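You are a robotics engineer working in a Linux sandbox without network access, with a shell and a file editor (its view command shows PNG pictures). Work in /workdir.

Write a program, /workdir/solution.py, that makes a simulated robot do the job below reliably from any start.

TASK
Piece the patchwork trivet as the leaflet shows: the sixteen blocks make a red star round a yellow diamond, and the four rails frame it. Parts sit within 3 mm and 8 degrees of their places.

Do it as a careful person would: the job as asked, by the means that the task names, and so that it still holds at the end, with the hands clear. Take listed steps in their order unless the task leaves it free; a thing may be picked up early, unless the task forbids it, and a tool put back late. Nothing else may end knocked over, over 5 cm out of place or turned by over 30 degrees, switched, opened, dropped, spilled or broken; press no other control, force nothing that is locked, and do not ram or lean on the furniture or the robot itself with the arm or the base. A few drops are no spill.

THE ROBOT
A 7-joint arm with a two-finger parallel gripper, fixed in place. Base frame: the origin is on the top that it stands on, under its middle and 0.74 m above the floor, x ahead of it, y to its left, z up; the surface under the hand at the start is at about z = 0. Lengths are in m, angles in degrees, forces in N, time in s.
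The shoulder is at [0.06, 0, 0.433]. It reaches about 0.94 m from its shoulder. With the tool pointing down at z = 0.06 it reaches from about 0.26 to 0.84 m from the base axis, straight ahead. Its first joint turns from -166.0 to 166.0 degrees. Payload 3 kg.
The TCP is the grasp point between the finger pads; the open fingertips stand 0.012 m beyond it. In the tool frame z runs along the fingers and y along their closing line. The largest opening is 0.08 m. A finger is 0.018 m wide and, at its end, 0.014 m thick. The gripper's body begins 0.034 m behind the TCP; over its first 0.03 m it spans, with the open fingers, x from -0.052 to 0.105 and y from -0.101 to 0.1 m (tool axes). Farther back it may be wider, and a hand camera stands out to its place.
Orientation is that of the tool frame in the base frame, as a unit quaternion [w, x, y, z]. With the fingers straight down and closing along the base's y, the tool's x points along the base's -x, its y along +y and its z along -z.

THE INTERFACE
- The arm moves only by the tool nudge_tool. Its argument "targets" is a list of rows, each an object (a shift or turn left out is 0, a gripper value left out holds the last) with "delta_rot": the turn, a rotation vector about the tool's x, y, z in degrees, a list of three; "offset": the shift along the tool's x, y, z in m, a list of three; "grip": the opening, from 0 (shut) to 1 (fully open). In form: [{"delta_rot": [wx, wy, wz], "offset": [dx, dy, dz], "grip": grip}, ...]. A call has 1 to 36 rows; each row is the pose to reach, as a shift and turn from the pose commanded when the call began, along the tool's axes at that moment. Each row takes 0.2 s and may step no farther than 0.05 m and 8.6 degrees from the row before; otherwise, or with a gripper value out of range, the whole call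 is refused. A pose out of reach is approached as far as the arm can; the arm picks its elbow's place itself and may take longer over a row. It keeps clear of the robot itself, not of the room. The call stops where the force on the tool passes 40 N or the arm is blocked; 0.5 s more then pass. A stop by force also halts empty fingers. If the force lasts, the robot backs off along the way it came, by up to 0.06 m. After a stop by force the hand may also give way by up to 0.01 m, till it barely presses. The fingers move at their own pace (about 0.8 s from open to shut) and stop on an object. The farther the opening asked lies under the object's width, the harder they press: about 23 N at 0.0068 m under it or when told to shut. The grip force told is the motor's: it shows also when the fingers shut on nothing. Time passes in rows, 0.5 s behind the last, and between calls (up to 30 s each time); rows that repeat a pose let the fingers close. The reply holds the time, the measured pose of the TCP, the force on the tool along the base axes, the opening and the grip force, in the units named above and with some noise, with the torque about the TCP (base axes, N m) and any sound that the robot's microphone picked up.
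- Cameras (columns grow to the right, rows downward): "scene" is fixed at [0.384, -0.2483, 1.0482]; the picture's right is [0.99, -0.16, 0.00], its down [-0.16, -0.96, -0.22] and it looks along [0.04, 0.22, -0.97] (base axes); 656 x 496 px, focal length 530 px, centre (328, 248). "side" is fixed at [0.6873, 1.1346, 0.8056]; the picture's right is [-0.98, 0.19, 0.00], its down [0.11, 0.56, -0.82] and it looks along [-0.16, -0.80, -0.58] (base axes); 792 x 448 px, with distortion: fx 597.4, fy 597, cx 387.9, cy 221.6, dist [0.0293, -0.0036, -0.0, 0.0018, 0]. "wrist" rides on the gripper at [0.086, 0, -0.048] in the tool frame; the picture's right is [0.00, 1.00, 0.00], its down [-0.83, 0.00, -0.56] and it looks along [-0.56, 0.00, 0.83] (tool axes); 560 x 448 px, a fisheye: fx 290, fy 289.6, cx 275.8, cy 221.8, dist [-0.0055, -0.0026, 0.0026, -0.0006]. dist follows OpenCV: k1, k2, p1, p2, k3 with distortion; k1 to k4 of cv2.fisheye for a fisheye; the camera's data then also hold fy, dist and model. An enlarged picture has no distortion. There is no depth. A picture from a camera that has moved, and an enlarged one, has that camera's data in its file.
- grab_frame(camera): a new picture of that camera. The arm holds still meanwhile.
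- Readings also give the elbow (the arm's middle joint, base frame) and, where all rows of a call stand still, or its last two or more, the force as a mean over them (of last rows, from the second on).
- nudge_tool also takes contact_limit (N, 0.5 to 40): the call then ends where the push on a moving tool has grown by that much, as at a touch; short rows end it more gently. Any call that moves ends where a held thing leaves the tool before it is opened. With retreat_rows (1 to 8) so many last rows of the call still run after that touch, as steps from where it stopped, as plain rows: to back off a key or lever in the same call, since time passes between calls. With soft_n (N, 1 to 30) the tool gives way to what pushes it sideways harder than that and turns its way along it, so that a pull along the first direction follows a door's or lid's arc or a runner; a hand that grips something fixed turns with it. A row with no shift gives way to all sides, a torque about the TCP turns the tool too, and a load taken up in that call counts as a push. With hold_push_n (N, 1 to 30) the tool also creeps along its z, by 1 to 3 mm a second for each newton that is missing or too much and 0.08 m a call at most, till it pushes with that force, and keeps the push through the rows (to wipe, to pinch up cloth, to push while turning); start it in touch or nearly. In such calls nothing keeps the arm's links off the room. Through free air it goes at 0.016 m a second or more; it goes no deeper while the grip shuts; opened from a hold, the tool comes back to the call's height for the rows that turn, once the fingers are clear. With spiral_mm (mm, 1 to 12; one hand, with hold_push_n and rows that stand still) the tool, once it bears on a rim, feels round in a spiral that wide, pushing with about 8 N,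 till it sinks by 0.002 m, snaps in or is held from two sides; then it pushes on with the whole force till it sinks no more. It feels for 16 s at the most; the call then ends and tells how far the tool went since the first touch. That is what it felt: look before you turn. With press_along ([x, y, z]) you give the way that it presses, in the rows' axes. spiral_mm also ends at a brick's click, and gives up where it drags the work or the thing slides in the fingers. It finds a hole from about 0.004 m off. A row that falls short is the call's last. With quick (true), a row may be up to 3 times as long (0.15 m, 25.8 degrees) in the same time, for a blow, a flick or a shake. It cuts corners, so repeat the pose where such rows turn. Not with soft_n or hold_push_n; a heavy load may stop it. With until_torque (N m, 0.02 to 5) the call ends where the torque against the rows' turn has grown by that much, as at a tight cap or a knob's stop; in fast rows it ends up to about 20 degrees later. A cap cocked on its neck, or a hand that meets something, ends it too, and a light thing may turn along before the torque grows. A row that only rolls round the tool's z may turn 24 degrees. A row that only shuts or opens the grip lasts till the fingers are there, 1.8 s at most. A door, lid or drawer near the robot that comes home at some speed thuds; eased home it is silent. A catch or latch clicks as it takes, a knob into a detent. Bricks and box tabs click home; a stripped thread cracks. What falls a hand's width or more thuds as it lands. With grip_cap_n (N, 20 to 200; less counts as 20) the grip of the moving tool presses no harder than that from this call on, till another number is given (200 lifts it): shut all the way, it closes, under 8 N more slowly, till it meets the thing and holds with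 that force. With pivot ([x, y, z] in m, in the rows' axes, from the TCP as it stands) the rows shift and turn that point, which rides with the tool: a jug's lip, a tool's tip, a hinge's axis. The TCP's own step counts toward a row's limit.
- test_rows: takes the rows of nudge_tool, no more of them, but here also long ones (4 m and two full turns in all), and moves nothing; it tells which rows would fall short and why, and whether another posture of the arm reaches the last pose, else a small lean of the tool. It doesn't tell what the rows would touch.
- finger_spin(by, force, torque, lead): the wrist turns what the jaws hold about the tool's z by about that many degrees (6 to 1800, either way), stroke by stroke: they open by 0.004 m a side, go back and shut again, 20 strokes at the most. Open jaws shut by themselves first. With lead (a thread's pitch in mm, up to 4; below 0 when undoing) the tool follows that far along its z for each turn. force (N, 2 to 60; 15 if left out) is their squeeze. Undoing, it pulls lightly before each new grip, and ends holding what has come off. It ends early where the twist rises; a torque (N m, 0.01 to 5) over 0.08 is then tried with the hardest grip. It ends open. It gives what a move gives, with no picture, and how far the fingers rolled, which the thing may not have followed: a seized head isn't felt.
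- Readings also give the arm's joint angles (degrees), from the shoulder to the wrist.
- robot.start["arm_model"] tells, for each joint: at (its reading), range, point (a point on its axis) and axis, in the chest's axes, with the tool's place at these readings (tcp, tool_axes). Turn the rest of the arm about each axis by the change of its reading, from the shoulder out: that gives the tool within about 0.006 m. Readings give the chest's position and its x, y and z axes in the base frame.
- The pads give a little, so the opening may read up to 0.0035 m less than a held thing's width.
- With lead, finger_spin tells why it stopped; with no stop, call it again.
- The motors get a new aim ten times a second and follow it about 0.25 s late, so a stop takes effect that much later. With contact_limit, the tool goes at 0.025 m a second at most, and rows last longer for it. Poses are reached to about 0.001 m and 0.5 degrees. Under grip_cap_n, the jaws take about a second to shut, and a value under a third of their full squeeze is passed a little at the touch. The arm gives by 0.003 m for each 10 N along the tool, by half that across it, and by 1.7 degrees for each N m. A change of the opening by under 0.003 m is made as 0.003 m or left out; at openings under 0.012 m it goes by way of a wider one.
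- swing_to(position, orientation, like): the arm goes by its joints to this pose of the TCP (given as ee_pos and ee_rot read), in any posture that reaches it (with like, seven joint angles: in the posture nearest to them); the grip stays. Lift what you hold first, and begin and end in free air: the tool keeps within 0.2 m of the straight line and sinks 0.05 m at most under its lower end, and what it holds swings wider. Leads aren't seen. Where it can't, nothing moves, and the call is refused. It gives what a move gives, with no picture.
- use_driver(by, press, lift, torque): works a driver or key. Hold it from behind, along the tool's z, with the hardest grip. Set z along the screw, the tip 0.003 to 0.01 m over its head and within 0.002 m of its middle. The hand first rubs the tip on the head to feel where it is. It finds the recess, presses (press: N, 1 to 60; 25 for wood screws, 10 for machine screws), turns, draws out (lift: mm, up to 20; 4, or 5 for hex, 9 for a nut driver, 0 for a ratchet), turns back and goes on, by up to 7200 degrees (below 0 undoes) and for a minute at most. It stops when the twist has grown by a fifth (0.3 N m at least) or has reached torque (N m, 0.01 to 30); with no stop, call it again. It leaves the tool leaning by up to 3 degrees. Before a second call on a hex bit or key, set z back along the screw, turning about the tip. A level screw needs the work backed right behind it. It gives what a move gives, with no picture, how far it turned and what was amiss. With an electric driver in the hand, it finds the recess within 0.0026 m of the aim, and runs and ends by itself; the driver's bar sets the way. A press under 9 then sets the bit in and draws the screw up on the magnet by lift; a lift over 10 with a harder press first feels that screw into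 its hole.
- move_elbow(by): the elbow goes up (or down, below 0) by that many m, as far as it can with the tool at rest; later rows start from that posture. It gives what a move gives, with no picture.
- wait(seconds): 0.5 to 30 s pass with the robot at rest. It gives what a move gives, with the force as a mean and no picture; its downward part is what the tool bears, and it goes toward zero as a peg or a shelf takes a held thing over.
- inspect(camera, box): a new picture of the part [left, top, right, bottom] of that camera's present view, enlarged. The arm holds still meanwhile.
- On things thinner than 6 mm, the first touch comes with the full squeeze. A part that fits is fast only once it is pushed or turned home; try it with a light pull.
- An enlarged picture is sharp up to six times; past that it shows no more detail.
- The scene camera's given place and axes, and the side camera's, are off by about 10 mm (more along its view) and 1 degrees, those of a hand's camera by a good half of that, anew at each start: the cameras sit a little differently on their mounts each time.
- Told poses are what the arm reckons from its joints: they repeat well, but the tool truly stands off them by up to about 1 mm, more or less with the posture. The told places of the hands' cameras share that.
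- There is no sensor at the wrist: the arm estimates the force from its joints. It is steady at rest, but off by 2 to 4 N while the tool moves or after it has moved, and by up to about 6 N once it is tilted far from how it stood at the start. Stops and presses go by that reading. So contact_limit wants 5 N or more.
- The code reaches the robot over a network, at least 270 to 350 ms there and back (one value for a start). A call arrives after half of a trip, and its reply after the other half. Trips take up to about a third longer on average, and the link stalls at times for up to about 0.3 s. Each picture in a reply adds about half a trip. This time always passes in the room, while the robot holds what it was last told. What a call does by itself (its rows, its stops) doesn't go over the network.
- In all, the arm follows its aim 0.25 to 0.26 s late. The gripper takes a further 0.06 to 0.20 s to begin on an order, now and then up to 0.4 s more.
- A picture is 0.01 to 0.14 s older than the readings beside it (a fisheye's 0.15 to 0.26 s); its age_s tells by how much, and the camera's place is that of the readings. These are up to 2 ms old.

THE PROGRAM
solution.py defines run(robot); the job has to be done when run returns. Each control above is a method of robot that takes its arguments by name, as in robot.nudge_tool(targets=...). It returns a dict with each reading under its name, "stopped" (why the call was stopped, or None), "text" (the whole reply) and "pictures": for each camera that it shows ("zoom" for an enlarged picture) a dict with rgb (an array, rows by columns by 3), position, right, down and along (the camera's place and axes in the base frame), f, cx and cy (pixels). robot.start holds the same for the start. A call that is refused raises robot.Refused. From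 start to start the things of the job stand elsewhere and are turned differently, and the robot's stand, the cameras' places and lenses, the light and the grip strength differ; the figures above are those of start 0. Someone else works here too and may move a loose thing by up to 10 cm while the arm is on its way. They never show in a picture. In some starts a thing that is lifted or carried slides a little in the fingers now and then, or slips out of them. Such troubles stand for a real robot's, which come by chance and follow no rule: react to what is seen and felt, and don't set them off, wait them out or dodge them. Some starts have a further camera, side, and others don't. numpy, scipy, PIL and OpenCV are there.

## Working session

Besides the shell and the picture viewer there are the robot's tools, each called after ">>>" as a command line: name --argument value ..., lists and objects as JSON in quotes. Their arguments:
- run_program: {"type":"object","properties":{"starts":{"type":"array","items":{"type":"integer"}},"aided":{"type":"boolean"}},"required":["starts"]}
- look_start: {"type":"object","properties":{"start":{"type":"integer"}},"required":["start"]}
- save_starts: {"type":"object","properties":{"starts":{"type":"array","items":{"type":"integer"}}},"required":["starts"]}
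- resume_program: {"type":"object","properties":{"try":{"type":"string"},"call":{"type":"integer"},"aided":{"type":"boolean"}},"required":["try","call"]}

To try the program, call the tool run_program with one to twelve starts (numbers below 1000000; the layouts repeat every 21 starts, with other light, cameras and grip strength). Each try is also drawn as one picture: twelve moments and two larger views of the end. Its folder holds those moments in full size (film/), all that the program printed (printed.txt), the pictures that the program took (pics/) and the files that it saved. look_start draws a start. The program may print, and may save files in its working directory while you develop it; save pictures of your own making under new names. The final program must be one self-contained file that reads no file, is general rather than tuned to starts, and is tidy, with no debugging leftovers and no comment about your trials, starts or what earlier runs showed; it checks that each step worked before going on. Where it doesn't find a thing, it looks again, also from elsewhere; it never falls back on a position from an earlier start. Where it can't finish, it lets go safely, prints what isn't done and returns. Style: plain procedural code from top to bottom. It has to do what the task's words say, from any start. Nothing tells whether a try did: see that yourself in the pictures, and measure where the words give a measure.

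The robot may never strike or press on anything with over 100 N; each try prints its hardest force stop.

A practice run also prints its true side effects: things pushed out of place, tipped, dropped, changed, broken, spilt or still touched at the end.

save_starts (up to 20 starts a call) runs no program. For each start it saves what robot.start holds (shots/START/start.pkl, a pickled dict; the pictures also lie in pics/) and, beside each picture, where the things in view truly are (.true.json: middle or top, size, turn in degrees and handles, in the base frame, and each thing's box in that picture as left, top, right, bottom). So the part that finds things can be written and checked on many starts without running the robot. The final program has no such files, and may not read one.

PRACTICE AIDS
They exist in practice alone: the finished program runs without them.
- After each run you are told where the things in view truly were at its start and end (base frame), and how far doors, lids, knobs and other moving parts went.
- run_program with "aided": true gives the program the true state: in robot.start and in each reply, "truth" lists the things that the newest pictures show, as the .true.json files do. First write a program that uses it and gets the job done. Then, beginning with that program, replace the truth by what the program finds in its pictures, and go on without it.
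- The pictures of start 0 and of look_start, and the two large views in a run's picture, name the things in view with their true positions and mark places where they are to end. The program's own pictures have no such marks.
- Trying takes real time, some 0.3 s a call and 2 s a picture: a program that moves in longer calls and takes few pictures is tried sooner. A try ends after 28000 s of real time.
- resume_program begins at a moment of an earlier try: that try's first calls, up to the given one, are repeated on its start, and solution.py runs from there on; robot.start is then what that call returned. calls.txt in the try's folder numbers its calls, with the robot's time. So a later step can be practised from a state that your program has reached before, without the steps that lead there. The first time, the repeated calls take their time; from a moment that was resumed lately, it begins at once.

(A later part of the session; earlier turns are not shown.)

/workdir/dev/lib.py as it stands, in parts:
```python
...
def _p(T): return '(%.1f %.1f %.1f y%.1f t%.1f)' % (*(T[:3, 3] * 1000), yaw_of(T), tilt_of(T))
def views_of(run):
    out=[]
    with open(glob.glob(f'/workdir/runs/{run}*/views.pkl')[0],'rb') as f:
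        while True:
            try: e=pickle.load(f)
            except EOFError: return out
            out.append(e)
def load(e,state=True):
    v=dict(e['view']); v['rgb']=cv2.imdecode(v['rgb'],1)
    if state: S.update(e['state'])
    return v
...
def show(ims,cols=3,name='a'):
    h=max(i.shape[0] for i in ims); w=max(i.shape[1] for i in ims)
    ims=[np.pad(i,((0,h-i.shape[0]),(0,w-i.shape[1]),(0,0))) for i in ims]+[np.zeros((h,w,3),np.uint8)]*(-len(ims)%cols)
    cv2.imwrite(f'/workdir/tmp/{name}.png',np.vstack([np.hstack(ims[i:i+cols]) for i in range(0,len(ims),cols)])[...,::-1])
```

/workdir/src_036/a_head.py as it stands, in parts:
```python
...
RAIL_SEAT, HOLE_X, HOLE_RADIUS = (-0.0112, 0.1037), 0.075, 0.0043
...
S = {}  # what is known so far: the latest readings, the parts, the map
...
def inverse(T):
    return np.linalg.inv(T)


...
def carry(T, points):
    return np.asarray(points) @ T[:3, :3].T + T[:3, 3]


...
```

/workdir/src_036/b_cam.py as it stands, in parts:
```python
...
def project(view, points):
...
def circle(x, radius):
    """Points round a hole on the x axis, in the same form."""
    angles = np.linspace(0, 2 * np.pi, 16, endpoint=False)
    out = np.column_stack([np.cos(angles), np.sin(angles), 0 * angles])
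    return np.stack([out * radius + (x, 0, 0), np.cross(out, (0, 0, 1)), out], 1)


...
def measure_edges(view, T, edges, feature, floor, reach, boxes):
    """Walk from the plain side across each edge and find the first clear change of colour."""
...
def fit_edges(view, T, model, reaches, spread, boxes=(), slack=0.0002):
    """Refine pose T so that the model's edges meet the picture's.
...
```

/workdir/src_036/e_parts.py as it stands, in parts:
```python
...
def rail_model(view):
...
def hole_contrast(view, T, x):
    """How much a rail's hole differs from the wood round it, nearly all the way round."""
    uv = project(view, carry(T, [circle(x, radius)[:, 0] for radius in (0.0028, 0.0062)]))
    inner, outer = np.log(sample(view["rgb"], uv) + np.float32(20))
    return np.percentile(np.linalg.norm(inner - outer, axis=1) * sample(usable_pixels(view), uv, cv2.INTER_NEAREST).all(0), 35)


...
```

```bash
cd /workdir && cat > dev/t81.py <<'EOF'
exec(open('dev/lib.py').read())
E=views_of('039_start348'); ims=[]
for n in (133,140,147):
    v=load(E[n]); T=v['hand']@S['held']['at']; im=v['rgb'].copy()
    spread=(0.004, 0.0004, 0.003, 0.3, 3, 0.6)
    T2,share=fit_edges(v,T,rail_model(v),(0.004, 0.003, 0.002, 0.001),spread,(),0.0002)
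    print(n, share, _p(inverse(T)@T2), [hole_contrast(v,T2,x) for x in (-HOLE_X,HOLE_X)])
    for e,f,fl in rail_model(v)(T2):
        seen,found,goal,normal=measure_edges(v,T2,e,f,fl,.001,())
        uv=project(v,carry(T2,e[:,0])); err=np.abs(((uv-goal)*normal).sum(1))
        for u,s_,f_,r in zip(uv,seen,found,err):
            if s_: cv2.circle(im,tuple(int(x) for x in u),2,(0,255,0) if f_ and r<1.25 else (255,0,0) if f_ else (0,0,255),-1)
    ims+= [v['rgb'],im]
show(ims[:4],2)
print([ (i,e['by']) for i,e in enumerate(E) if e['by']=='measure_grip' and i>130])
EOF
python dev/t81.py; grep "measure_grip ->" runs/039_start348/out.txt | tail -34 | cut -c1-120
```

```text
133 0.5087719298245614 (-1.7 -0.1 0.5 y0.2 t0.5) [np.float32(0.0), np.float32(2.287691)]
140 0.5333333333333333 (-2.1 0.0 1.0 y0.0 t0.5) [np.float32(0.0), np.float32(2.2102087)]
147 0.5423728813559322 (-1.8 0.1 0.8 y-0.0 t0.7) [np.float32(0.0), np.float32(2.1676433)]
[(133, 'measure_grip'), (140, 'measure_grip'), (147, 'measure_grip'), (154, 'measure_grip'), (161, 'measure_grip'), (174, 'measure_grip'), (182, 'measure_grip'), (189, 'measure_grip'), (191, 'measure_grip'), (199, 'measure_grip'), (207, 'measure_grip'), (215, 'measure_grip'), (222, 'measure_grip'), (230, 'measure_grip'), (237, 'measure_grip'), (250, 'measure_grip'), (257, 'measure_grip'), (264, 'measure_grip'), (271, 'measure_grip'), (278, 'measure_grip'), (286, 'measure_grip'), (293, 'measure_grip'), (295, 'measure_grip'), (297, 'measure_grip'), (305, 'measure_grip'), (312, 'measure_grip'), (315, 'measure_grip'), (318, 'measure_grip'), (320, 'measure_grip'), (325, 'measure_grip')]
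 877|  972 measure_grip -> (True, 'v103', '(-1.4 -0.1 6.5 r[ 0.3  0.1 90.1])')
 915| 1008 measure_grip -> (True, 'v106', '(-2.3 -0.1 6.9 r[ 0.1  0.1 89.9])')
 974| 1076 measure_grip -> (True, 'v114', '(-0.9 -0.1 6.3 r[  0.3   0.3 179.9])')
1067| 1176 measure_grip -> (True, 'v125', '(-0.5 -0.1 5.9 r[ -0.5   0.5 -89.9])')
1148| 1260 measure_grip -> (False, 'v133', '(-40.2 -0.0 4.6 r[ 0.  0. -0.])')
1194| 1314 measure_grip -> (False, 'v140', '(-39.7 0.0 5.2 r[ 0. -0.  0.])')
1240| 1368 measure_grip -> (False, 'v147', '(-40.1 -0.0 4.7 r[-0.  0. -0.])')
1292| 1423 measure_grip -> (False, 'v154', '(-39.9 0.0 5.9 r[-0.  0.  0.])')
1341| 1477 measure_grip -> (False, 'v161', '(-40.8 0.0 -4.0 r[0.  6.5 0.2])')
1429| 1578 measure_grip -> (True, 'v174', '(-3.5 -0.0 4.1 r[-0.   0.1  0.2])')
1475| 1632 measure_grip -> (False, 'v182', '(-39.7 -0.0 4.5 r[ 0. -0.  0.])')
1520| 1688 measure_grip -> (True, 'v189', '(-1.9 -0.1 4.2 r[ 0.  -0.2  0.1])')
1530| 1696 measure_grip -> (True, 'v191', '(-1.8 0.0 4.2 r[ 0.  -0.1  0.1])')
1576| 1751 measure_grip -> (True, 'v199', '(-2.3 -0.1 4.1 r[ 0.  -0.2  0.1])')
1621| 1806 measure_grip -> (True, 'v207', '(-21.8 0.1 4.5 r[0.  0.3 0.1])')
1668| 1860 measure_grip -> (False, 'v215', '(-39.6 -0.0 5.3 r[ 0. -0. -0.])')
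1716| 1914 measure_grip -> (True, 'v222', '(-3.0 0.0 4.9 r[0.  0.1 0.2])')
1767| 1970 measure_grip -> (False, 'v230', '(-39.8 0.0 5.0 r[ 0. -0.  0.])')
1815| 2026 measure_grip -> (False, 'v237', '(-40.0 -0.0 5.0 r[ 0. -0. -0.])')
1904| 2130 measure_grip -> (False, 'v250', '(-40.0 0.0 5.3 r[0. 0. 0.])')
1951| 2185 measure_grip -> (False, 'v257', '(-39.7 0.0 4.4 r[0. 0. 0.])')
1998| 2238 measure_grip -> (False, 'v264', '(-39.6 0.0 4.9 r[-0. -0. -0.])')
2048| 2293 measure_grip -> (False, 'v271', '(-40.3 0.0 4.6 r[ 0. -0.  0.])')
2098| 2349 measure_grip -> (True, 'v278', '(-2.6 0.0 4.6 r[0.  0.4 0.2])')
2149| 2403 measure_grip -> (False, 'v286', '(-39.3 0.0 5.7 r[ 0. -0.  0.])')
2196| 2457 measure_grip -> (True, 'v293', '(-42.1 0.0 0.1 r[0.  4.5 0.1])')
2225| 2469 measure_grip -> (True, 'v295', '(-41.2 0.0 0.7 r[0.  5.5 0. ])')
2247| 2481 measure_grip -> (True, 'v297', '(-41.3 0.0 0.2 r[0. 6. 0.])')
2297| 2535 measure_grip -> (False, 'v305', '(-40.1 0.0 5.8 r[ 0. -0.  0.])')
2348| 2592 measure_grip -> (True, 'v312', '(-2.7 -0.2 4.8 r[0.  0.2 0.1])')
2399| 2641 measure_grip -> (True, 'v315', '(-19.8 -0.1 4.3 r[ 0.  -0.1 -0. ])')
2454| 2692 measure_grip -> (True, 'v318', '(-41.0 -0.1 5.9 r[ 0.  -1.1 -0. ])')
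2474| 2703 measure_grip -> (True, 'v320', '(-41.0 -0.1 6.0 r[ 0.1 -1.2 -0. ])')
2532| 2754 measure_grip -> (True, 'v325', '(-60.2 -0.1 5.0 r[-0.  0.  0.])')
```

View /workdir/tmp/a.png

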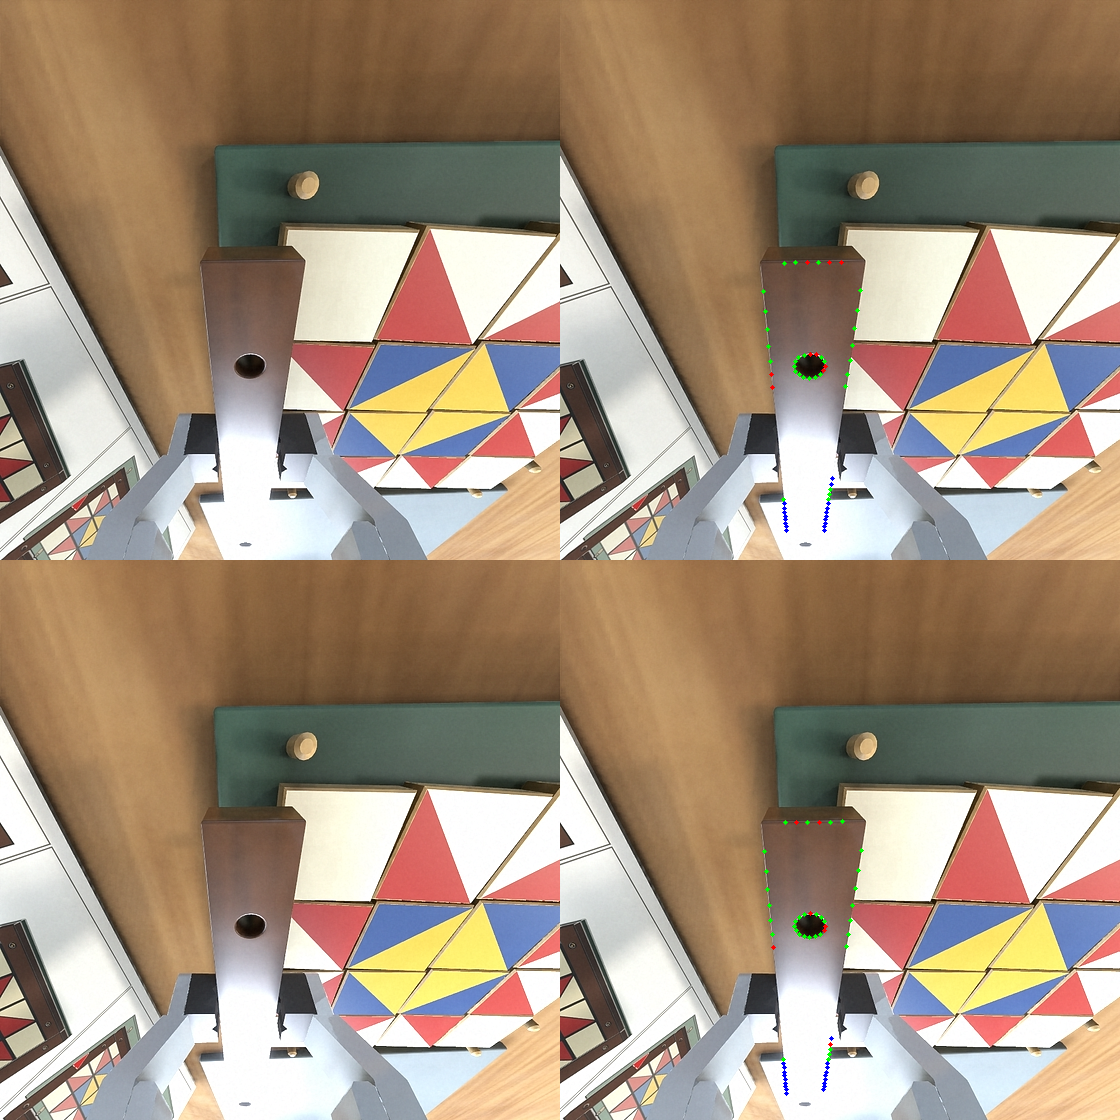

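```bash
cd /workdir && awk '$2+0>=1480 && $2+0<=1700 || $1 ~ /\|1[4-6][0-9][0-9]/' runs/039_start348/out.txt | grep -vE "find_board_again|search_near|fallen_rail|grip_gently|release|close_on" | cut -c1-170 | head -50; sed -n "/=========', 19/,\$p" runs/039_start352/out.txt | grep -E "MISS|measure_grip ->|lower_onto|board_is_there|touch_down" | cut -c1-170 | head -40
```

```text
1354| 1490 set_aside -> ('(401.1 237.8 72.5 y-120.0 t6.3)', 'rail', '(422.0 273.6 16.8 y-119.8 t0.0)')
1359| 1496 board_is_there -> (True, 'v163', '(446.9 23.4 11.0 y-139.8 t0.0)')
1369| 1505 fell_into -> 
1370| 1505 pick ('rail', '(422.0 273.6 16.8 y-119.8 t0.0)')
1375| 1514 look_at_part -> (True, 'v167', '(421.3 270.7 14.0 y-119.9 t0.0)', '0.14')
1386| 1529 pick -> (True, 0.0213, '(411.0 253.0 73.5 y-119.9 t0.4)', '(-21.0 0.0 5.2 r[ 0.  0. -0.])')
1386| 1529 lower_onto_seat -> (False, '(411.0 253.0 73.5 y-119.9 t0.4)', '(-129.3 -309.4 43.5 y19.9 t0.4)')
1386| 1529 set_aside (411.0 253.0 73.5 y-119.9 t0.4)
1397| 1539 set_aside -> ('(411.2 254.8 74.3 y-119.9 t0.1)', 'rail', '(422.1 273.6 13.4 y-119.9 t0.0)')
1402| 1545 board_is_there -> (True, 'v169', '(446.8 23.3 11.0 y-139.8 t0.0)')
1411| 1554 fell_into -> 
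1412| 1554 pick ('rail', '(422.1 273.6 13.4 y-119.9 t0.0)')
1417| 1562 look_at_part -> (True, 'v173', '(421.1 272.2 14.0 y-119.8 t0.0)', '0.15')
1426| 1576 pick -> (True, 0.0213, '(420.5 272.7 73.7 y-119.7 t0.2)', '(-0.6 0.0 4.5 r[-0. -0. -0.])')
1428| 1578 measure_grip (-0.6 0.0 4.5 r[-0. -0. -0.])
1429| 1578 measure_grip -> (True, 'v174', '(-3.5 -0.0 4.1 r[-0.   0.1  0.2])')
1430| 1578 board_is_there -> (True, 'v175', '(447.5 23.0 11.0 y-140.1 t0.0)')
1430| 1578 lower_onto_seat -> (False, '(521.4 -49.7 65.5 y-139.7 t0.2)', '(-2.3 -0.6 36.4 y0.5 t0.3)')
1430| 1578 set_aside (521.4 -49.7 65.5 y-139.7 t0.2)
1441| 1591 set_aside -> ('(420.1 269.6 73.4 y-120.0 t0.1)', 'rail', '(422.6 273.2 14.2 y-119.8 t0.0)')
1446| 1597 board_is_there -> (True, 'v177', '(447.0 23.2 11.0 y-139.8 t0.0)')
1455| 1606 fell_into -> 
1455| 1606 pick ('rail', '(422.6 273.2 14.2 y-119.8 t0.0)')
1461| 1614 look_at_part -> (True, 'v181', '(422.0 271.7 14.0 y-119.9 t0.0)', '0.16')
1471| 1629 pick -> (True, 0.0213, '(401.8 236.9 74.2 y-120.3 t0.3)', '(-39.7 -0.0 4.5 r[ 0. -0.  0.])')
1473| 1632 measure_grip (-39.7 -0.0 4.5 r[ 0. -0.  0.])
1475| 1632 measure_grip -> (False, 'v182', '(-39.7 -0.0 4.5 r[ 0. -0.  0.])')
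1475| 1632 lower_onto_seat -> (False, '(492.2 -75.1 65.2 y-139.8 t0.1)', '(0.4 0.5 35.7 y0.1 t0.1)')
1475| 1632 set_aside (492.2 -75.1 65.2 y-139.8 t0.1)
1487| 1645 set_aside -> ('(402.1 238.8 73.5 y-120.1 t0.0)', 'rail', '(421.9 272.9 14.0 y-120.1 t0.0)')
1492| 1651 board_is_there -> (True, 'v184', '(446.8 23.3 11.0 y-139.8 t0.0)')
1501| 1660 fell_into -> 
1501| 1660 pick ('rail', '(421.9 272.9 14.0 y-120.1 t0.0)')
1507| 1669 look_at_part -> (True, 'v188', '(421.7 272.4 14.0 y-120.0 t0.0)', '0.15')
1516| 1683 pick -> (True, 0.0213, '(421.5 272.0 74.2 y-119.7 t0.1)', '(0.4 0.0 4.5 r[0. 0. 0.])')
1519| 1688 measure_grip (0.4 0.0 4.5 r[0. 0. 0.])
1520| 1688 measure_grip -> (True, 'v189', '(-1.9 -0.1 4.2 r[ 0.  -0.2  0.1])')
1522| 1688 board_is_there -> (True, 'v190', '(447.1 23.5 11.0 y-139.9 t0.0)')
1528| 1696 measure_grip (-1.9 -0.1 4.2 r[ 0.  -0.2  0.1])
1530| 1696 measure_grip -> (True, 'v191', '(-1.8 0.0 4.2 r[ 0.  -0.1  0.1])')
1533| 1696 board_is_there -> (True, 'v192', '(447.7 23.0 11.0 y-140.2 t0.0)')
1533| 1696 lower_onto_seat -> (False, '(520.9 -50.4 65.0 y-139.9 t0.2)', '(0.1 -0.4 35.8 y0.4 t0.1)')
1533| 1696 set_aside (520.9 -50.4 65.0 y-139.9 t0.2)
1259| 1340 measure_grip -> (True, 'v142', '(-19.1 -0.1 4.6 r[ 0.  -0.1 -0. ])')
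1260| 1340 board_is_there -> (True, 'v143', '(454.2 36.8 11.4 y-133.7 t0.0)')
1278| 1350 sink_swaying -> ('MISS', '(405.0 -59.8 44.1 y-43.5 t0.3)', [-0.1, -0.5, 5.0])
1283| 1351 measure_grip -> (True, 'v144', '(-19.1 -0.1 4.5 r[ 0.   0.1 -0. ])')
1284| 1351 board_is_there -> (True, 'v145', '(454.3 37.0 11.4 y-133.8 t0.0)')
1298| 1360 sink_swaying -> ('MISS', '(405.7 -59.4 44.1 y-43.9 t0.3)', [-2.4, -0.7, 7.1])
1304| 1362 measure_grip -> (True, 'v146', '(-19.1 -0.1 4.5 r[0.1 0.1 0.1])')
1305| 1362 board_is_there -> (True, 'v147', '(454.0 37.2 11.4 y-133.8 t0.0)')
1325| 1372 sink_swaying -> ('MISS', '(405.1 -59.2 44.0 y-43.9 t0.2)', [0.0, -0.5, 2.5])
1327| 1373 lower_onto_seat -> (False, '(403.1 -58.4 65.7 y-43.9 t0.1)', '(0.8 0.5 35.8 y180.0 t0.1)')
1345| 1391 board_is_there -> (True, 'v149', '(453.9 36.4 11.4 y-133.6 t0.0)')
1378| 1427 measure_grip -> (True, 'v154', '(1.1 -0.1 5.3 r[ 0.   0.2 -0. ])')
1379| 1427 board_is_there -> (True, 'v155', '(454.2 36.7 11.4 y-133.7 t0.0)')
1396| 1438 sink_swaying -> ('MISS', '(390.5 -45.6 44.0 y-43.8 t0.3)', [0.6, 1.8, 6.7])
1400| 1440 measure_grip -> (True, 'v156', '(1.3 -0.2 5.1 r[0.1 1.2 0.1])')
1402| 1440 board_is_there -> (True, 'v157', '(454.3 37.2 11.4 y-133.8 t0.0)')
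1422| 1453 sink_swaying -> ('MISS', '(389.2 -45.0 44.1 y-44.1 t1.4)', [0.3, -1.7, 3.4])
1427| 1454 measure_grip -> (True, 'v158', '(1.4 -0.2 5.0 r[0.1 2.3 0.1])')
1428| 1454 board_is_there -> (True, 'v159', '(453.7 37.5 11.4 y-134.0 t0.0)')
1449| 1468 sink_swaying -> ('MISS', '(388.9 -44.5 43.9 y-44.0 t2.1)', [0.7, 0.4, 3.0])
1452| 1469 lower_onto_seat -> (False, '(387.8 -43.6 66.1 y-44.0 t2.5)', '(0.7 0.4 35.8 y-180.0 t0.3)')
1468| 1488 board_is_there -> (True, 'v161', '(453.3 36.9 11.4 y-134.0 t0.0)')
1500| 1527 measure_grip -> (True, 'v166', '(1.2 -0.1 4.4 r[ 0.   0.1 -0. ])')
1502| 1527 board_is_there -> (True, 'v167', '(453.7 37.5 11.4 y-134.1 t0.0)')
1519| 1540 sink_swaying -> ('MISS', '(388.4 -43.8 43.9 y-43.9 t0.3)', [-0.4, -1.0, 7.3])
1523| 1541 measure_grip -> (True, 'v168', '(1.1 -0.1 4.4 r[ 0.1  0.5 -0. ])')
1525| 1541 board_is_there -> (True, 'v169', '(453.7 37.8 11.4 y-134.1 t0.0)')
1544| 1554 sink_swaying -> ('MISS', '(389.6 -44.8 43.6 y-44.4 t0.3)', [0.8, -1.7, 1.1])
1548| 1556 measure_grip -> (True, 'v170', '(1.3 -0.2 4.3 r[0.1 1.2 0.1])')
1550| 1556 board_is_there -> (True, 'v171', '(453.8 37.9 11.4 y-134.1 t0.0)')
1569| 1568 lower_onto_seat -> (True, '(389.1 -44.2 40.7 y-44.3 t1.3)', '(-0.9 0.1 11.1 y179.9 t0.3)')
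1585| 1577 touch_down -> 25.9
1589| 1581 board_is_there -> (True, 'v172', '(453.1 37.3 11.4 y-134.0 t0.0)')
```

```bash
cd /workdir && ls && ls src dev | head -150 && wc -l src/*.py && cat build.sh
```

```text
build.sh
dev
mont.py
pics
runs
shots
solution.py
src
src_030
src_033
src_035
src_036
start0
tmp
dev:
base.py
e1.py
e10.py
e11.py
e12.py
e13.py
e14.py
e15.py
e16.py
e17.py
e18.py
e2.py
e3.py
e4.py
e5.py
e6.py
e7.py
e8.py
e9.py
ed.py
ends.py
fit1.py
k.py
lastpics.py
lib.py
measure.py
mp.py
rl.sh
shim.py
solution_036_final.py
sum.sh
t1.py
t10.py
t11.py
t12.py
t13.py
t14.py
t15.py
t2.py
t20.py
t21.py
t22.py
t23.py
t24.py
t25.py
t26.py
t3.py
t30.py
t31.py
t32.py
t33.py
t34.py
t35.py
t36.py
t37.py
t38.py
t39.py
t4.py
t40.py
t41.py
t42.py
t43.py
t44.py
t45.py
t46.py
t47.py
t48.py
t49.py
t5.py
t50.py
t51.py
t52.py
t53.py
t54.py
t55.py
t55r.py
t56.py
t57.py
t58.py
t59.py
t6.py
t60.py
t61.py
t62.py
t63.py
t64.py
t65.py
t66.py
t67.py
t68.py
t69.py
t7.py
t70.py
t71.py
t8.py
t80.py
t81.py
t9.py
unused.py
x.py

src:
a_head.py
b_cam.py
c_board.py
d_map.py
e_parts.py
e_tumbled.py
f_arm.py
g_survey.py
h_job.py
i_seat.py
   147 src/a_head.py
   192 src/b_cam.py
   120 src/c_board.py
   117 src/d_map.py
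   264 src/e_parts.py
   131 src/e_tumbled.py
   382 src/f_arm.py
   213 src/g_survey.py
   361 src/h_job.py
   390 src/i_seat.py
  2317 total
#!/bin/bash
cd /workdir; cat src/[a-z]_*.py > solution.py
for n in "$@"; do cat dev/$n.py >> solution.py; done
python -m pyflakes solution.py 2>/dev/null; python -c "import ast;ast.parse(open('solution.py').read())"
```

```bash
cd /workdir && cat src/e_parts.py && cat dev/t81.py
```

```text
# ---------------------------------------------------------------- blocks and rails in pictures

def block_top(kind, half):
    """The edges of a block's top: its four sides, and the seam between its two colours."""
    edges = [turned(segment((-half, half, 0), (half, half, 0), (0, -1, 0), 14, 0.15), side) for side in range(0, 360, 90)]
    if kind in ("red", "blue"):
        edges.append(segment((-half, half, 0), (half, -half, 0), (0.707, 0.707, 0), 14, 0.15))
    return np.concatenate(edges)


def block_model(view, kind):
    top = block_top(kind, PAINT_HALF if kind in ("red", "blue") else (PAINT_HALF + BLOCK_HALF) / 2)
    socket = [(circle(0, SOCKET_RADIUS), lightness(view["rgb"]), 0.04)] if kind == "blank" else []
    groups = [(top, colours_of(view), 2.5)] + socket
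    return lambda T: groups


def held_block_model(view, kind):
    """The fingers hide a held block's sides, so the outline of the flank that faces the camera has to tell its distance."""
    top, colour, half, foot = block_top(kind, PAINT_HALF), colours_of(view), BLOCK_HALF, BLOCK_CHAMFER - BLOCK_THICK
    flank = np.concatenate([segment((half, -half, foot), (half, half, foot), (0, 0, 1), 14, 0.15)]
                           + [segment((half, y, 0), (half, y, foot), (0, -np.sign(y), 0), 10, 0.2) for y in (-half, half)])

    def model(T):
        x, y, _ = carry(inverse(T), camera_of(view)[:3, 3])
        return [(np.concatenate([top, turned(flank, 90 * round(np.degrees(np.arctan2(y, x)) / 90))]), colour, 2.5)]
    return model


def colour_at(view, T, points, percentile=50):
    uv = project(view, carry(T, points))[None]
    seen = sample(usable_pixels(view), uv, cv2.INTER_NEAREST)[0] > 0
    return np.percentile(sample(view["rgb"], uv)[0][seen], percentile, axis=0) if seen.sum() > len(points) / 3 else None


def name_block(view, T):
    """The kind of the block whose top is at T, and T turned to its coloured corner; (None, T) if it is no block."""
    patch = np.array([(x, y, 0) for y in (0.01, 0.014, 0.018) for x in np.linspace(0.005 - y, y - 0.005, 5)])
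    quarters = [colour_at(view, T @ spin(90 * k), patch) for k in range(4)]
    if any(q is None for q in quarters):
        return None, T
    quarters = np.array(quarters, float)
    red, warm = ratio(quarters, 0, 1), ratio(quarters, 1, 2)
    for k in range(4):
        own, other = [k, k - 1], [k - 2, k - 3]
        if red[own].min() > red[other].max() + 0.08 and red[other].max() < 0.09 and warm[own].max() < 0.15 \
                and quarters[other, 1].min() > 1.2 * quarters[own, 1].max():
            return "red", T @ spin(90 * k)
        if warm[own].max() < -0.05 and red[own].max() < 0 and warm[other].min() > warm[own].max() + 0.2 and red[other].min() > -0.03:
            return "blue", T @ spin(90 * k)
    around, middle = colour_at(view, T, circle(0, 0.034)[:, 0]), colour_at(view, T, circle(0, 0.003)[:, 0], 15)
    if around is None or middle is None or np.ptp(red) > 0.05 or np.ptp(warm) > 0.08 or quarters[:, 1].min() < 0.65 * quarters[:, 1].max():
        return None, T
    if middle[1] < 0.7 * quarters[:, 1].min():
        return "blank" if -0.01 < red.mean() < 0.14 and 0.04 < warm.mean() < 0.3 else None, T
    if -0.04 < red.mean() < 0.09 and -0.05 < warm.mean() < 0.2 and quarters[:, 1].mean() > 0.9 * around[1]:
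        return "cream", T
    return None, T


def block_shapes(view, plane, half):
    """Rough poses of bright squares and of red or blue half squares of a block's size."""
    step = 0.001
    rgb, valid = plan_view(view, plane, half, step)
    rgb = cv2.GaussianBlur(rgb, (0, 0), 0.8)
    area = (2 * PAINT_HALF / step) ** 2
    layers = ((ratio(rgb, 0, 1), np.arange(0.12, 0.55, 0.06), 3), (ratio(rgb, 2, 0), np.arange(0.04, 0.45, 0.07), 3),
              (rgb.min(2), np.geomspace(55, 245, 14), 4))
    found = []
    for layer, levels, corners in layers:
        for level in levels:
            mask = cv2.morphologyEx(((layer > level) & valid).astype(np.uint8), cv2.MORPH_OPEN, np.ones((3, 3), np.uint8))
            for outline in cv2.findContours(mask, cv2.RETR_LIST, cv2.CHAIN_APPROX_SIMPLE)[0]:
                size = cv2.contourArea(outline)
                if not 0.55 < size / area * (2 if corners == 3 else 1) < 1.5:
                    continue
                if corners == 4:
                    centre, sides, turn = cv2.minAreaRect(outline)
                    fullness = size / (sides[0] * sides[1]) if min(sides) > 0.72 * max(sides) else 0
                else:
                    hull, tips = cv2.minEnclosingTriangle(outline.astype(np.float32))
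                    if tips is None or tips.size != 6:
                        continue
                    tips = tips.reshape(3, 2)
                    lengths = np.linalg.norm(np.roll(tips, 1, 0) - np.roll(tips, 2, 0), axis=1)
                    a, b = np.delete(tips, lengths.argmax(), 0)
                    centre, turn = (a + b) / 2, np.degrees(np.arctan2(*(a - b)[::-1])) + 45
                    fullness = size / hull if 1.15 < lengths.max() / lengths.min() < 1.8 else 0
                if fullness > 0.8:
                    found.append((fullness, pose(plan_point(plane, rgb, step, centre), (0, 0, turn + yaw_of(plane)))))
    shapes = []
    for _, T in sorted(found, key=lambda item: -item[0]):
        if all(apart(T, other) > 0.012 for other in shapes):
            shapes.append(T)
    return shapes


def rail_model(view):
    rgb, colour = cv2.GaussianBlur(view["rgb"], (0, 0), 0.6), colours_of(view)
    hue = np.dstack([ratio(rgb, 0, 2), ratio(rgb, 0, 1)])
    length, width = RAIL_HALF
    end = segment((length, -width, 0), (length, width, 0), (-1, 0, 0), 6, 0.23)
    side = segment((-length, width - 0.00015, 0), (length, width - 0.00015, 0), (0, -1, 0), 40, 0.03)
    foot = segment((-length, width, -RAIL_THICK), (length, width, -RAIL_THICK), (0, -1, 0), 30, 0.03)

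    def model(T):
        eye = carry(inverse(T), camera_of(view)[:3, 3])
        groups = []
        for turn, x in ((0, HOLE_X), (180, -HOLE_X)):
            groups.append((np.concatenate([turned(end, turn), turned(side, turn), circle(x, HOLE_RADIUS)]), colour, 2.0))
            if turned(eye, -turn)[1] > width + 0.004:
                groups.append((turned(foot, turn), hue, 0.01))
        return groups
    return model


def dark_spots(rgb, valid):
    """The pixels of round, dark spots in wood, in a plan view with steps of a millimetre."""
    light = cv2.GaussianBlur(lightness(rgb), (0, 0), 1.3)
    kernels = np.ones((13, 13)), np.ones((1, 17)), np.ones((17, 1)), np.eye(13), np.eye(13)[::-1]
    depth = np.min([cv2.morphologyEx(light, cv2.MORPH_BLACKHAT, np.uint8(kernel)) for kernel in kernels], 0)
    depth = cv2.GaussianBlur(depth, (0, 0), 1.5)
    spots = (depth > 0.16) & (depth == cv2.dilate(depth, np.ones((15, 15)))) & valid & (cv2.blur(ratio(rgb, 0, 1), (17, 17)) > 0.01)
    return np.argwhere(spots)[:, ::-1].astype(float)


def holed_shapes(view, plane, half):
    """Rough poses of rails (brown bars with two dark holes the right way apart) and of blanks (squares round one)."""
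    step = 0.001
    rgb, valid = plan_view(view, plane, half, step)
    spots, shapes = dark_spots(rgb, valid), []
    light, brown = cv2.GaussianBlur(lightness(rgb), (0, 0), 1.3), cv2.blur(ratio(rgb, 0, 1), (3, 3))
    smooth = cv2.GaussianBlur(rgb.astype(np.float32), (0, 0), 1.5)
    edges = np.minimum(np.linalg.norm(np.dstack(np.gradient(smooth, axis=(0, 1))), axis=2), 12)
    square = box_points((-BLOCK_HALF, -BLOCK_HALF, 0), (BLOCK_HALF, BLOCK_HALF, 0.001), 0.002) / step
    square = square[np.abs(square[:, :2]).max(1) > BLOCK_HALF / step - 0.1]
    squares = np.array([turned(square, turn)[:, :2] for turn in range(0, 90, 3)])
    for i, a in enumerate(spots):
        if np.ptp(sample(light, a + circle(0, 0.013 / step)[None, :, 0, :2])) < 0.3:
            turn = 3 * sample(edges, a + squares).mean(1).argmax()
            shapes.append(("blank", pose(plan_point(plane, rgb, step, a), (0, 0, turn + yaw_of(plane)))))
        for b in spots[:i][abs(np.linalg.norm(spots[:i] - a, axis=1) * step / (2 * HOLE_X) - 1) < 0.13]:
            line = (a + (b - a) * np.r_[-0.12:-0.06:3j, 0.08:0.92:30j, 1.06:1.12:3j][:, None])[None]
            if sample(brown, line).min() > 0.03 and np.ptp(sample(light, line)) < 0.8:
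                turn = np.degrees(np.arctan2(*(b - a)[::-1]))
                shapes.append(("rail", pose(plan_point(plane, rgb, step, (a + b) / 2), (0, 0, turn + yaw_of(plane)))))
    return shapes


def hole_contrast(view, T, x):
    """How much a rail's hole differs from the wood round it, nearly all the way round."""
    uv = project(view, carry(T, [circle(x, radius)[:, 0] for radius in (0.0028, 0.0062)]))
    inner, outer = np.log(sample(view["rgb"], uv) + np.float32(20))
    return np.percentile(np.linalg.norm(inner - outer, axis=1) * sample(usable_pixels(view), uv, cv2.INTER_NEAREST).all(0), 35)


def fit_part(view, kind, T, reaches, spread, slack, held=False):
    """The part's pose near T, and how well it fits. A rail's sides fit anywhere along them, so a hole must show too."""
    model = rail_model(view) if kind == "rail" else held_block_model(view, kind) if held else block_model(view, kind)
    T, share = fit_edges(view, T, model, reaches, spread, (), slack)
    if kind == "rail" and max(hole_contrast(view, T, x) for x in (-HOLE_X, HOLE_X)) < 0.15:
        return T, 0.0
    return T, share


def along_sight(T, eye, rise):
    """T slid along the line of sight until its top has risen by so much."""
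    ray = eye - T[:3, 3]
    return pose(ray * rise / (ray @ T[:3, 2])) @ T


def measure_part(view, kind, T):
    """The part of this kind near T as the picture shows it, or None if it is not there."""
    eye = camera_of(view)[:3, 3]
    distance = np.linalg.norm(eye - T[:3, 3])
    reaches, spread = (0.005, 0.003, 0.0015), (0.01, 0.01, 0.01 if distance < 0.3 else 0.002)
    roll, slack = (0.3, 0.0011) if kind == "rail" else (10, 0.0004)
    flat, flat_share = fit_part(view, kind, levelled(T, T[2, 3]), reaches, (*spread, 0.01, 0.01, 10), slack)
    T, share = fit_part(view, kind, T, reaches, (*spread, roll, 10, 10), slack)
    if flat_share > share - (0.15 if kind in ("rail", "blank") else 0.05) or kind == "blank" and flat_share > 0.6:
        T, share = flat, max(share, flat_share)
    if share < 0.6 or not -0.008 < T[2, 3] - S["level"] < 0.05 or not in_sight(eye, T[:3, 3]):
        return None
    if kind != "rail":
        name, T = name_block(view, T)
        if name != kind:
            return None
    if not over_board(kind, T):
        T = along_sight(T, eye, np.clip(T[2, 3], BLOCK_THICK, BLOCK_THICK + MAT_THICK if distance > 0.2 else None) - T[2, 3])
    return {"kind": kind, "at": T, "doubt": distance / share, "eye": eye}


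def over_board(kind, T):
    local = carry(inverse(S["board"]), part_points(kind, T))
    return np.abs(local[:, :2]).max(1).min() < BOARD_HALF - 0.006


def find_parts(view, near, half):
    """The blocks and rails that a picture shows within half of near, seated ones apart."""
    plane = pose((near[0], near[1], S["level"] + 0.01))
    guesses = [name_block(view, T) for T in block_shapes(view, plane, half)]
    guesses += holed_shapes(view, plane, half + 0.08)
    parts = []
    for kind, T in guesses:
        part = kind and measure_part(view, kind, T)
        if part and not is_seated(part) and all(apart(part["at"], other["at"]) > 0.012 for other in parts):
            parts.append(part)
    return parts


def in_seated_part(T):
    return any(box_distance(T[:3, 3], *box) < 0.004 for box in seated_boxes(S["board"]))


def lies_at(seat, part):
    """Whether the part, which may have been seen at a wrong distance, lies over the seat and is turned as that asks."""
    at, period = part["at"], 360 / len(like_turns(part["kind"]))
    if "eye" in part:
        at = along_sight(at, part["eye"], S["level"] + BLOCK_THICK - at[2, 3])
    at = inverse(S["board"] @ seat["at"]) @ at
    fitting = part["kind"] == seat["kind"] or part["kind"] == "tumbled" and seat["kind"] != "rail"
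    return fitting and apart(at, np.eye(4)) < 0.006 and abs(wrap(yaw_of(at), period)) < 13


def is_seated(part):
    """Whether a sighting is of a seated part, or of a pattern that seated parts make."""
    return in_seated_part(part["at"]) or any(seat["filled"] and lies_at(seat, part) for seat in S["seats"])


def meeting_point(eyes, points, pull):
    """Where the lines from the eyes through the points meet; pull draws that towards the usual height of a part's top."""
    weight = np.diag([0, 0, pull])
    total = weight @ (0, 0, S["level"] + 0.009)
    for eye, ray in zip(eyes, np.subtract(points, eyes)):
        across = np.eye(3) - np.outer(ray, ray) / (ray @ ray)
        weight, total = weight + across, total + across @ eye
    return np.linalg.solve(weight, total)


def agreed_parts(sightings):
    """The parts that several views agree on."""
    parts = []
    for best in sorted(sightings, key=lambda part: part["doubt"]):
        same = [part for part in sightings if part["kind"] == best["kind"] and apart(part["at"], best["at"]) < 0.016]
        if len(same) > 1 and all(apart(best["at"], part["at"]) > 0.02 for part in parts):
            point = meeting_point([part["eye"] for part in same], [part["at"][:3, 3] for part in same], 0.03)
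            parts.append({"kind": best["kind"], "at": pose(point, (0, 0, yaw_of(best["at"]))), "doubt": 0.22})
    return parts


def remember(sightings):
    """Add the sightings to the list of loose parts, or bring its entries up to date."""
    for seen in sightings:
        known = [part for part in S["parts"] if apart(part["at"], seen["at"]) < 0.018]
        if not known:
            S["parts"].append(seen)
        elif seen["doubt"] < 1.1 * known[0]["doubt"] or seen["kind"] != known[0]["kind"] or apart(known[0]["at"], seen["at"]) > 0.008:
            known[0].update(seen)


def forget(part):
    S["parts"] = [other for other in S["parts"] if other is not part]


exec(open('dev/lib.py').read())
E=views_of('039_start348'); ims=[]
for n in (133,140,147):
    v=load(E[n]); T=v['hand']@S['held']['at']; im=v['rgb'].copy()
    spread=(0.004, 0.0004, 0.003, 0.3, 3, 0.6)
    T2,share=fit_edges(v,T,rail_model(v),(0.004, 0.003, 0.002, 0.001),spread,(),0.0002)
    print(n, share, _p(inverse(T)@T2), [hole_contrast(v,T2,x) for x in (-HOLE_X,HOLE_X)])
    for e,f,fl in rail_model(v)(T2):
        seen,found,goal,normal=measure_edges(v,T2,e,f,fl,.001,())
        uv=project(v,carry(T2,e[:,0])); err=np.abs(((uv-goal)*normal).sum(1))
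        for u,s_,f_,r in zip(uv,seen,found,err):
            if s_: cv2.circle(im,tuple(int(x) for x in u),2,(0,255,0) if f_ and r<1.25 else (255,0,0) if f_ else (0,0,255),-1)
    ims+= [v['rgb'],im]
show(ims[:4],2)
print([ (i,e['by']) for i,e in enumerate(E) if e['by']=='measure_grip' and i>130])
```

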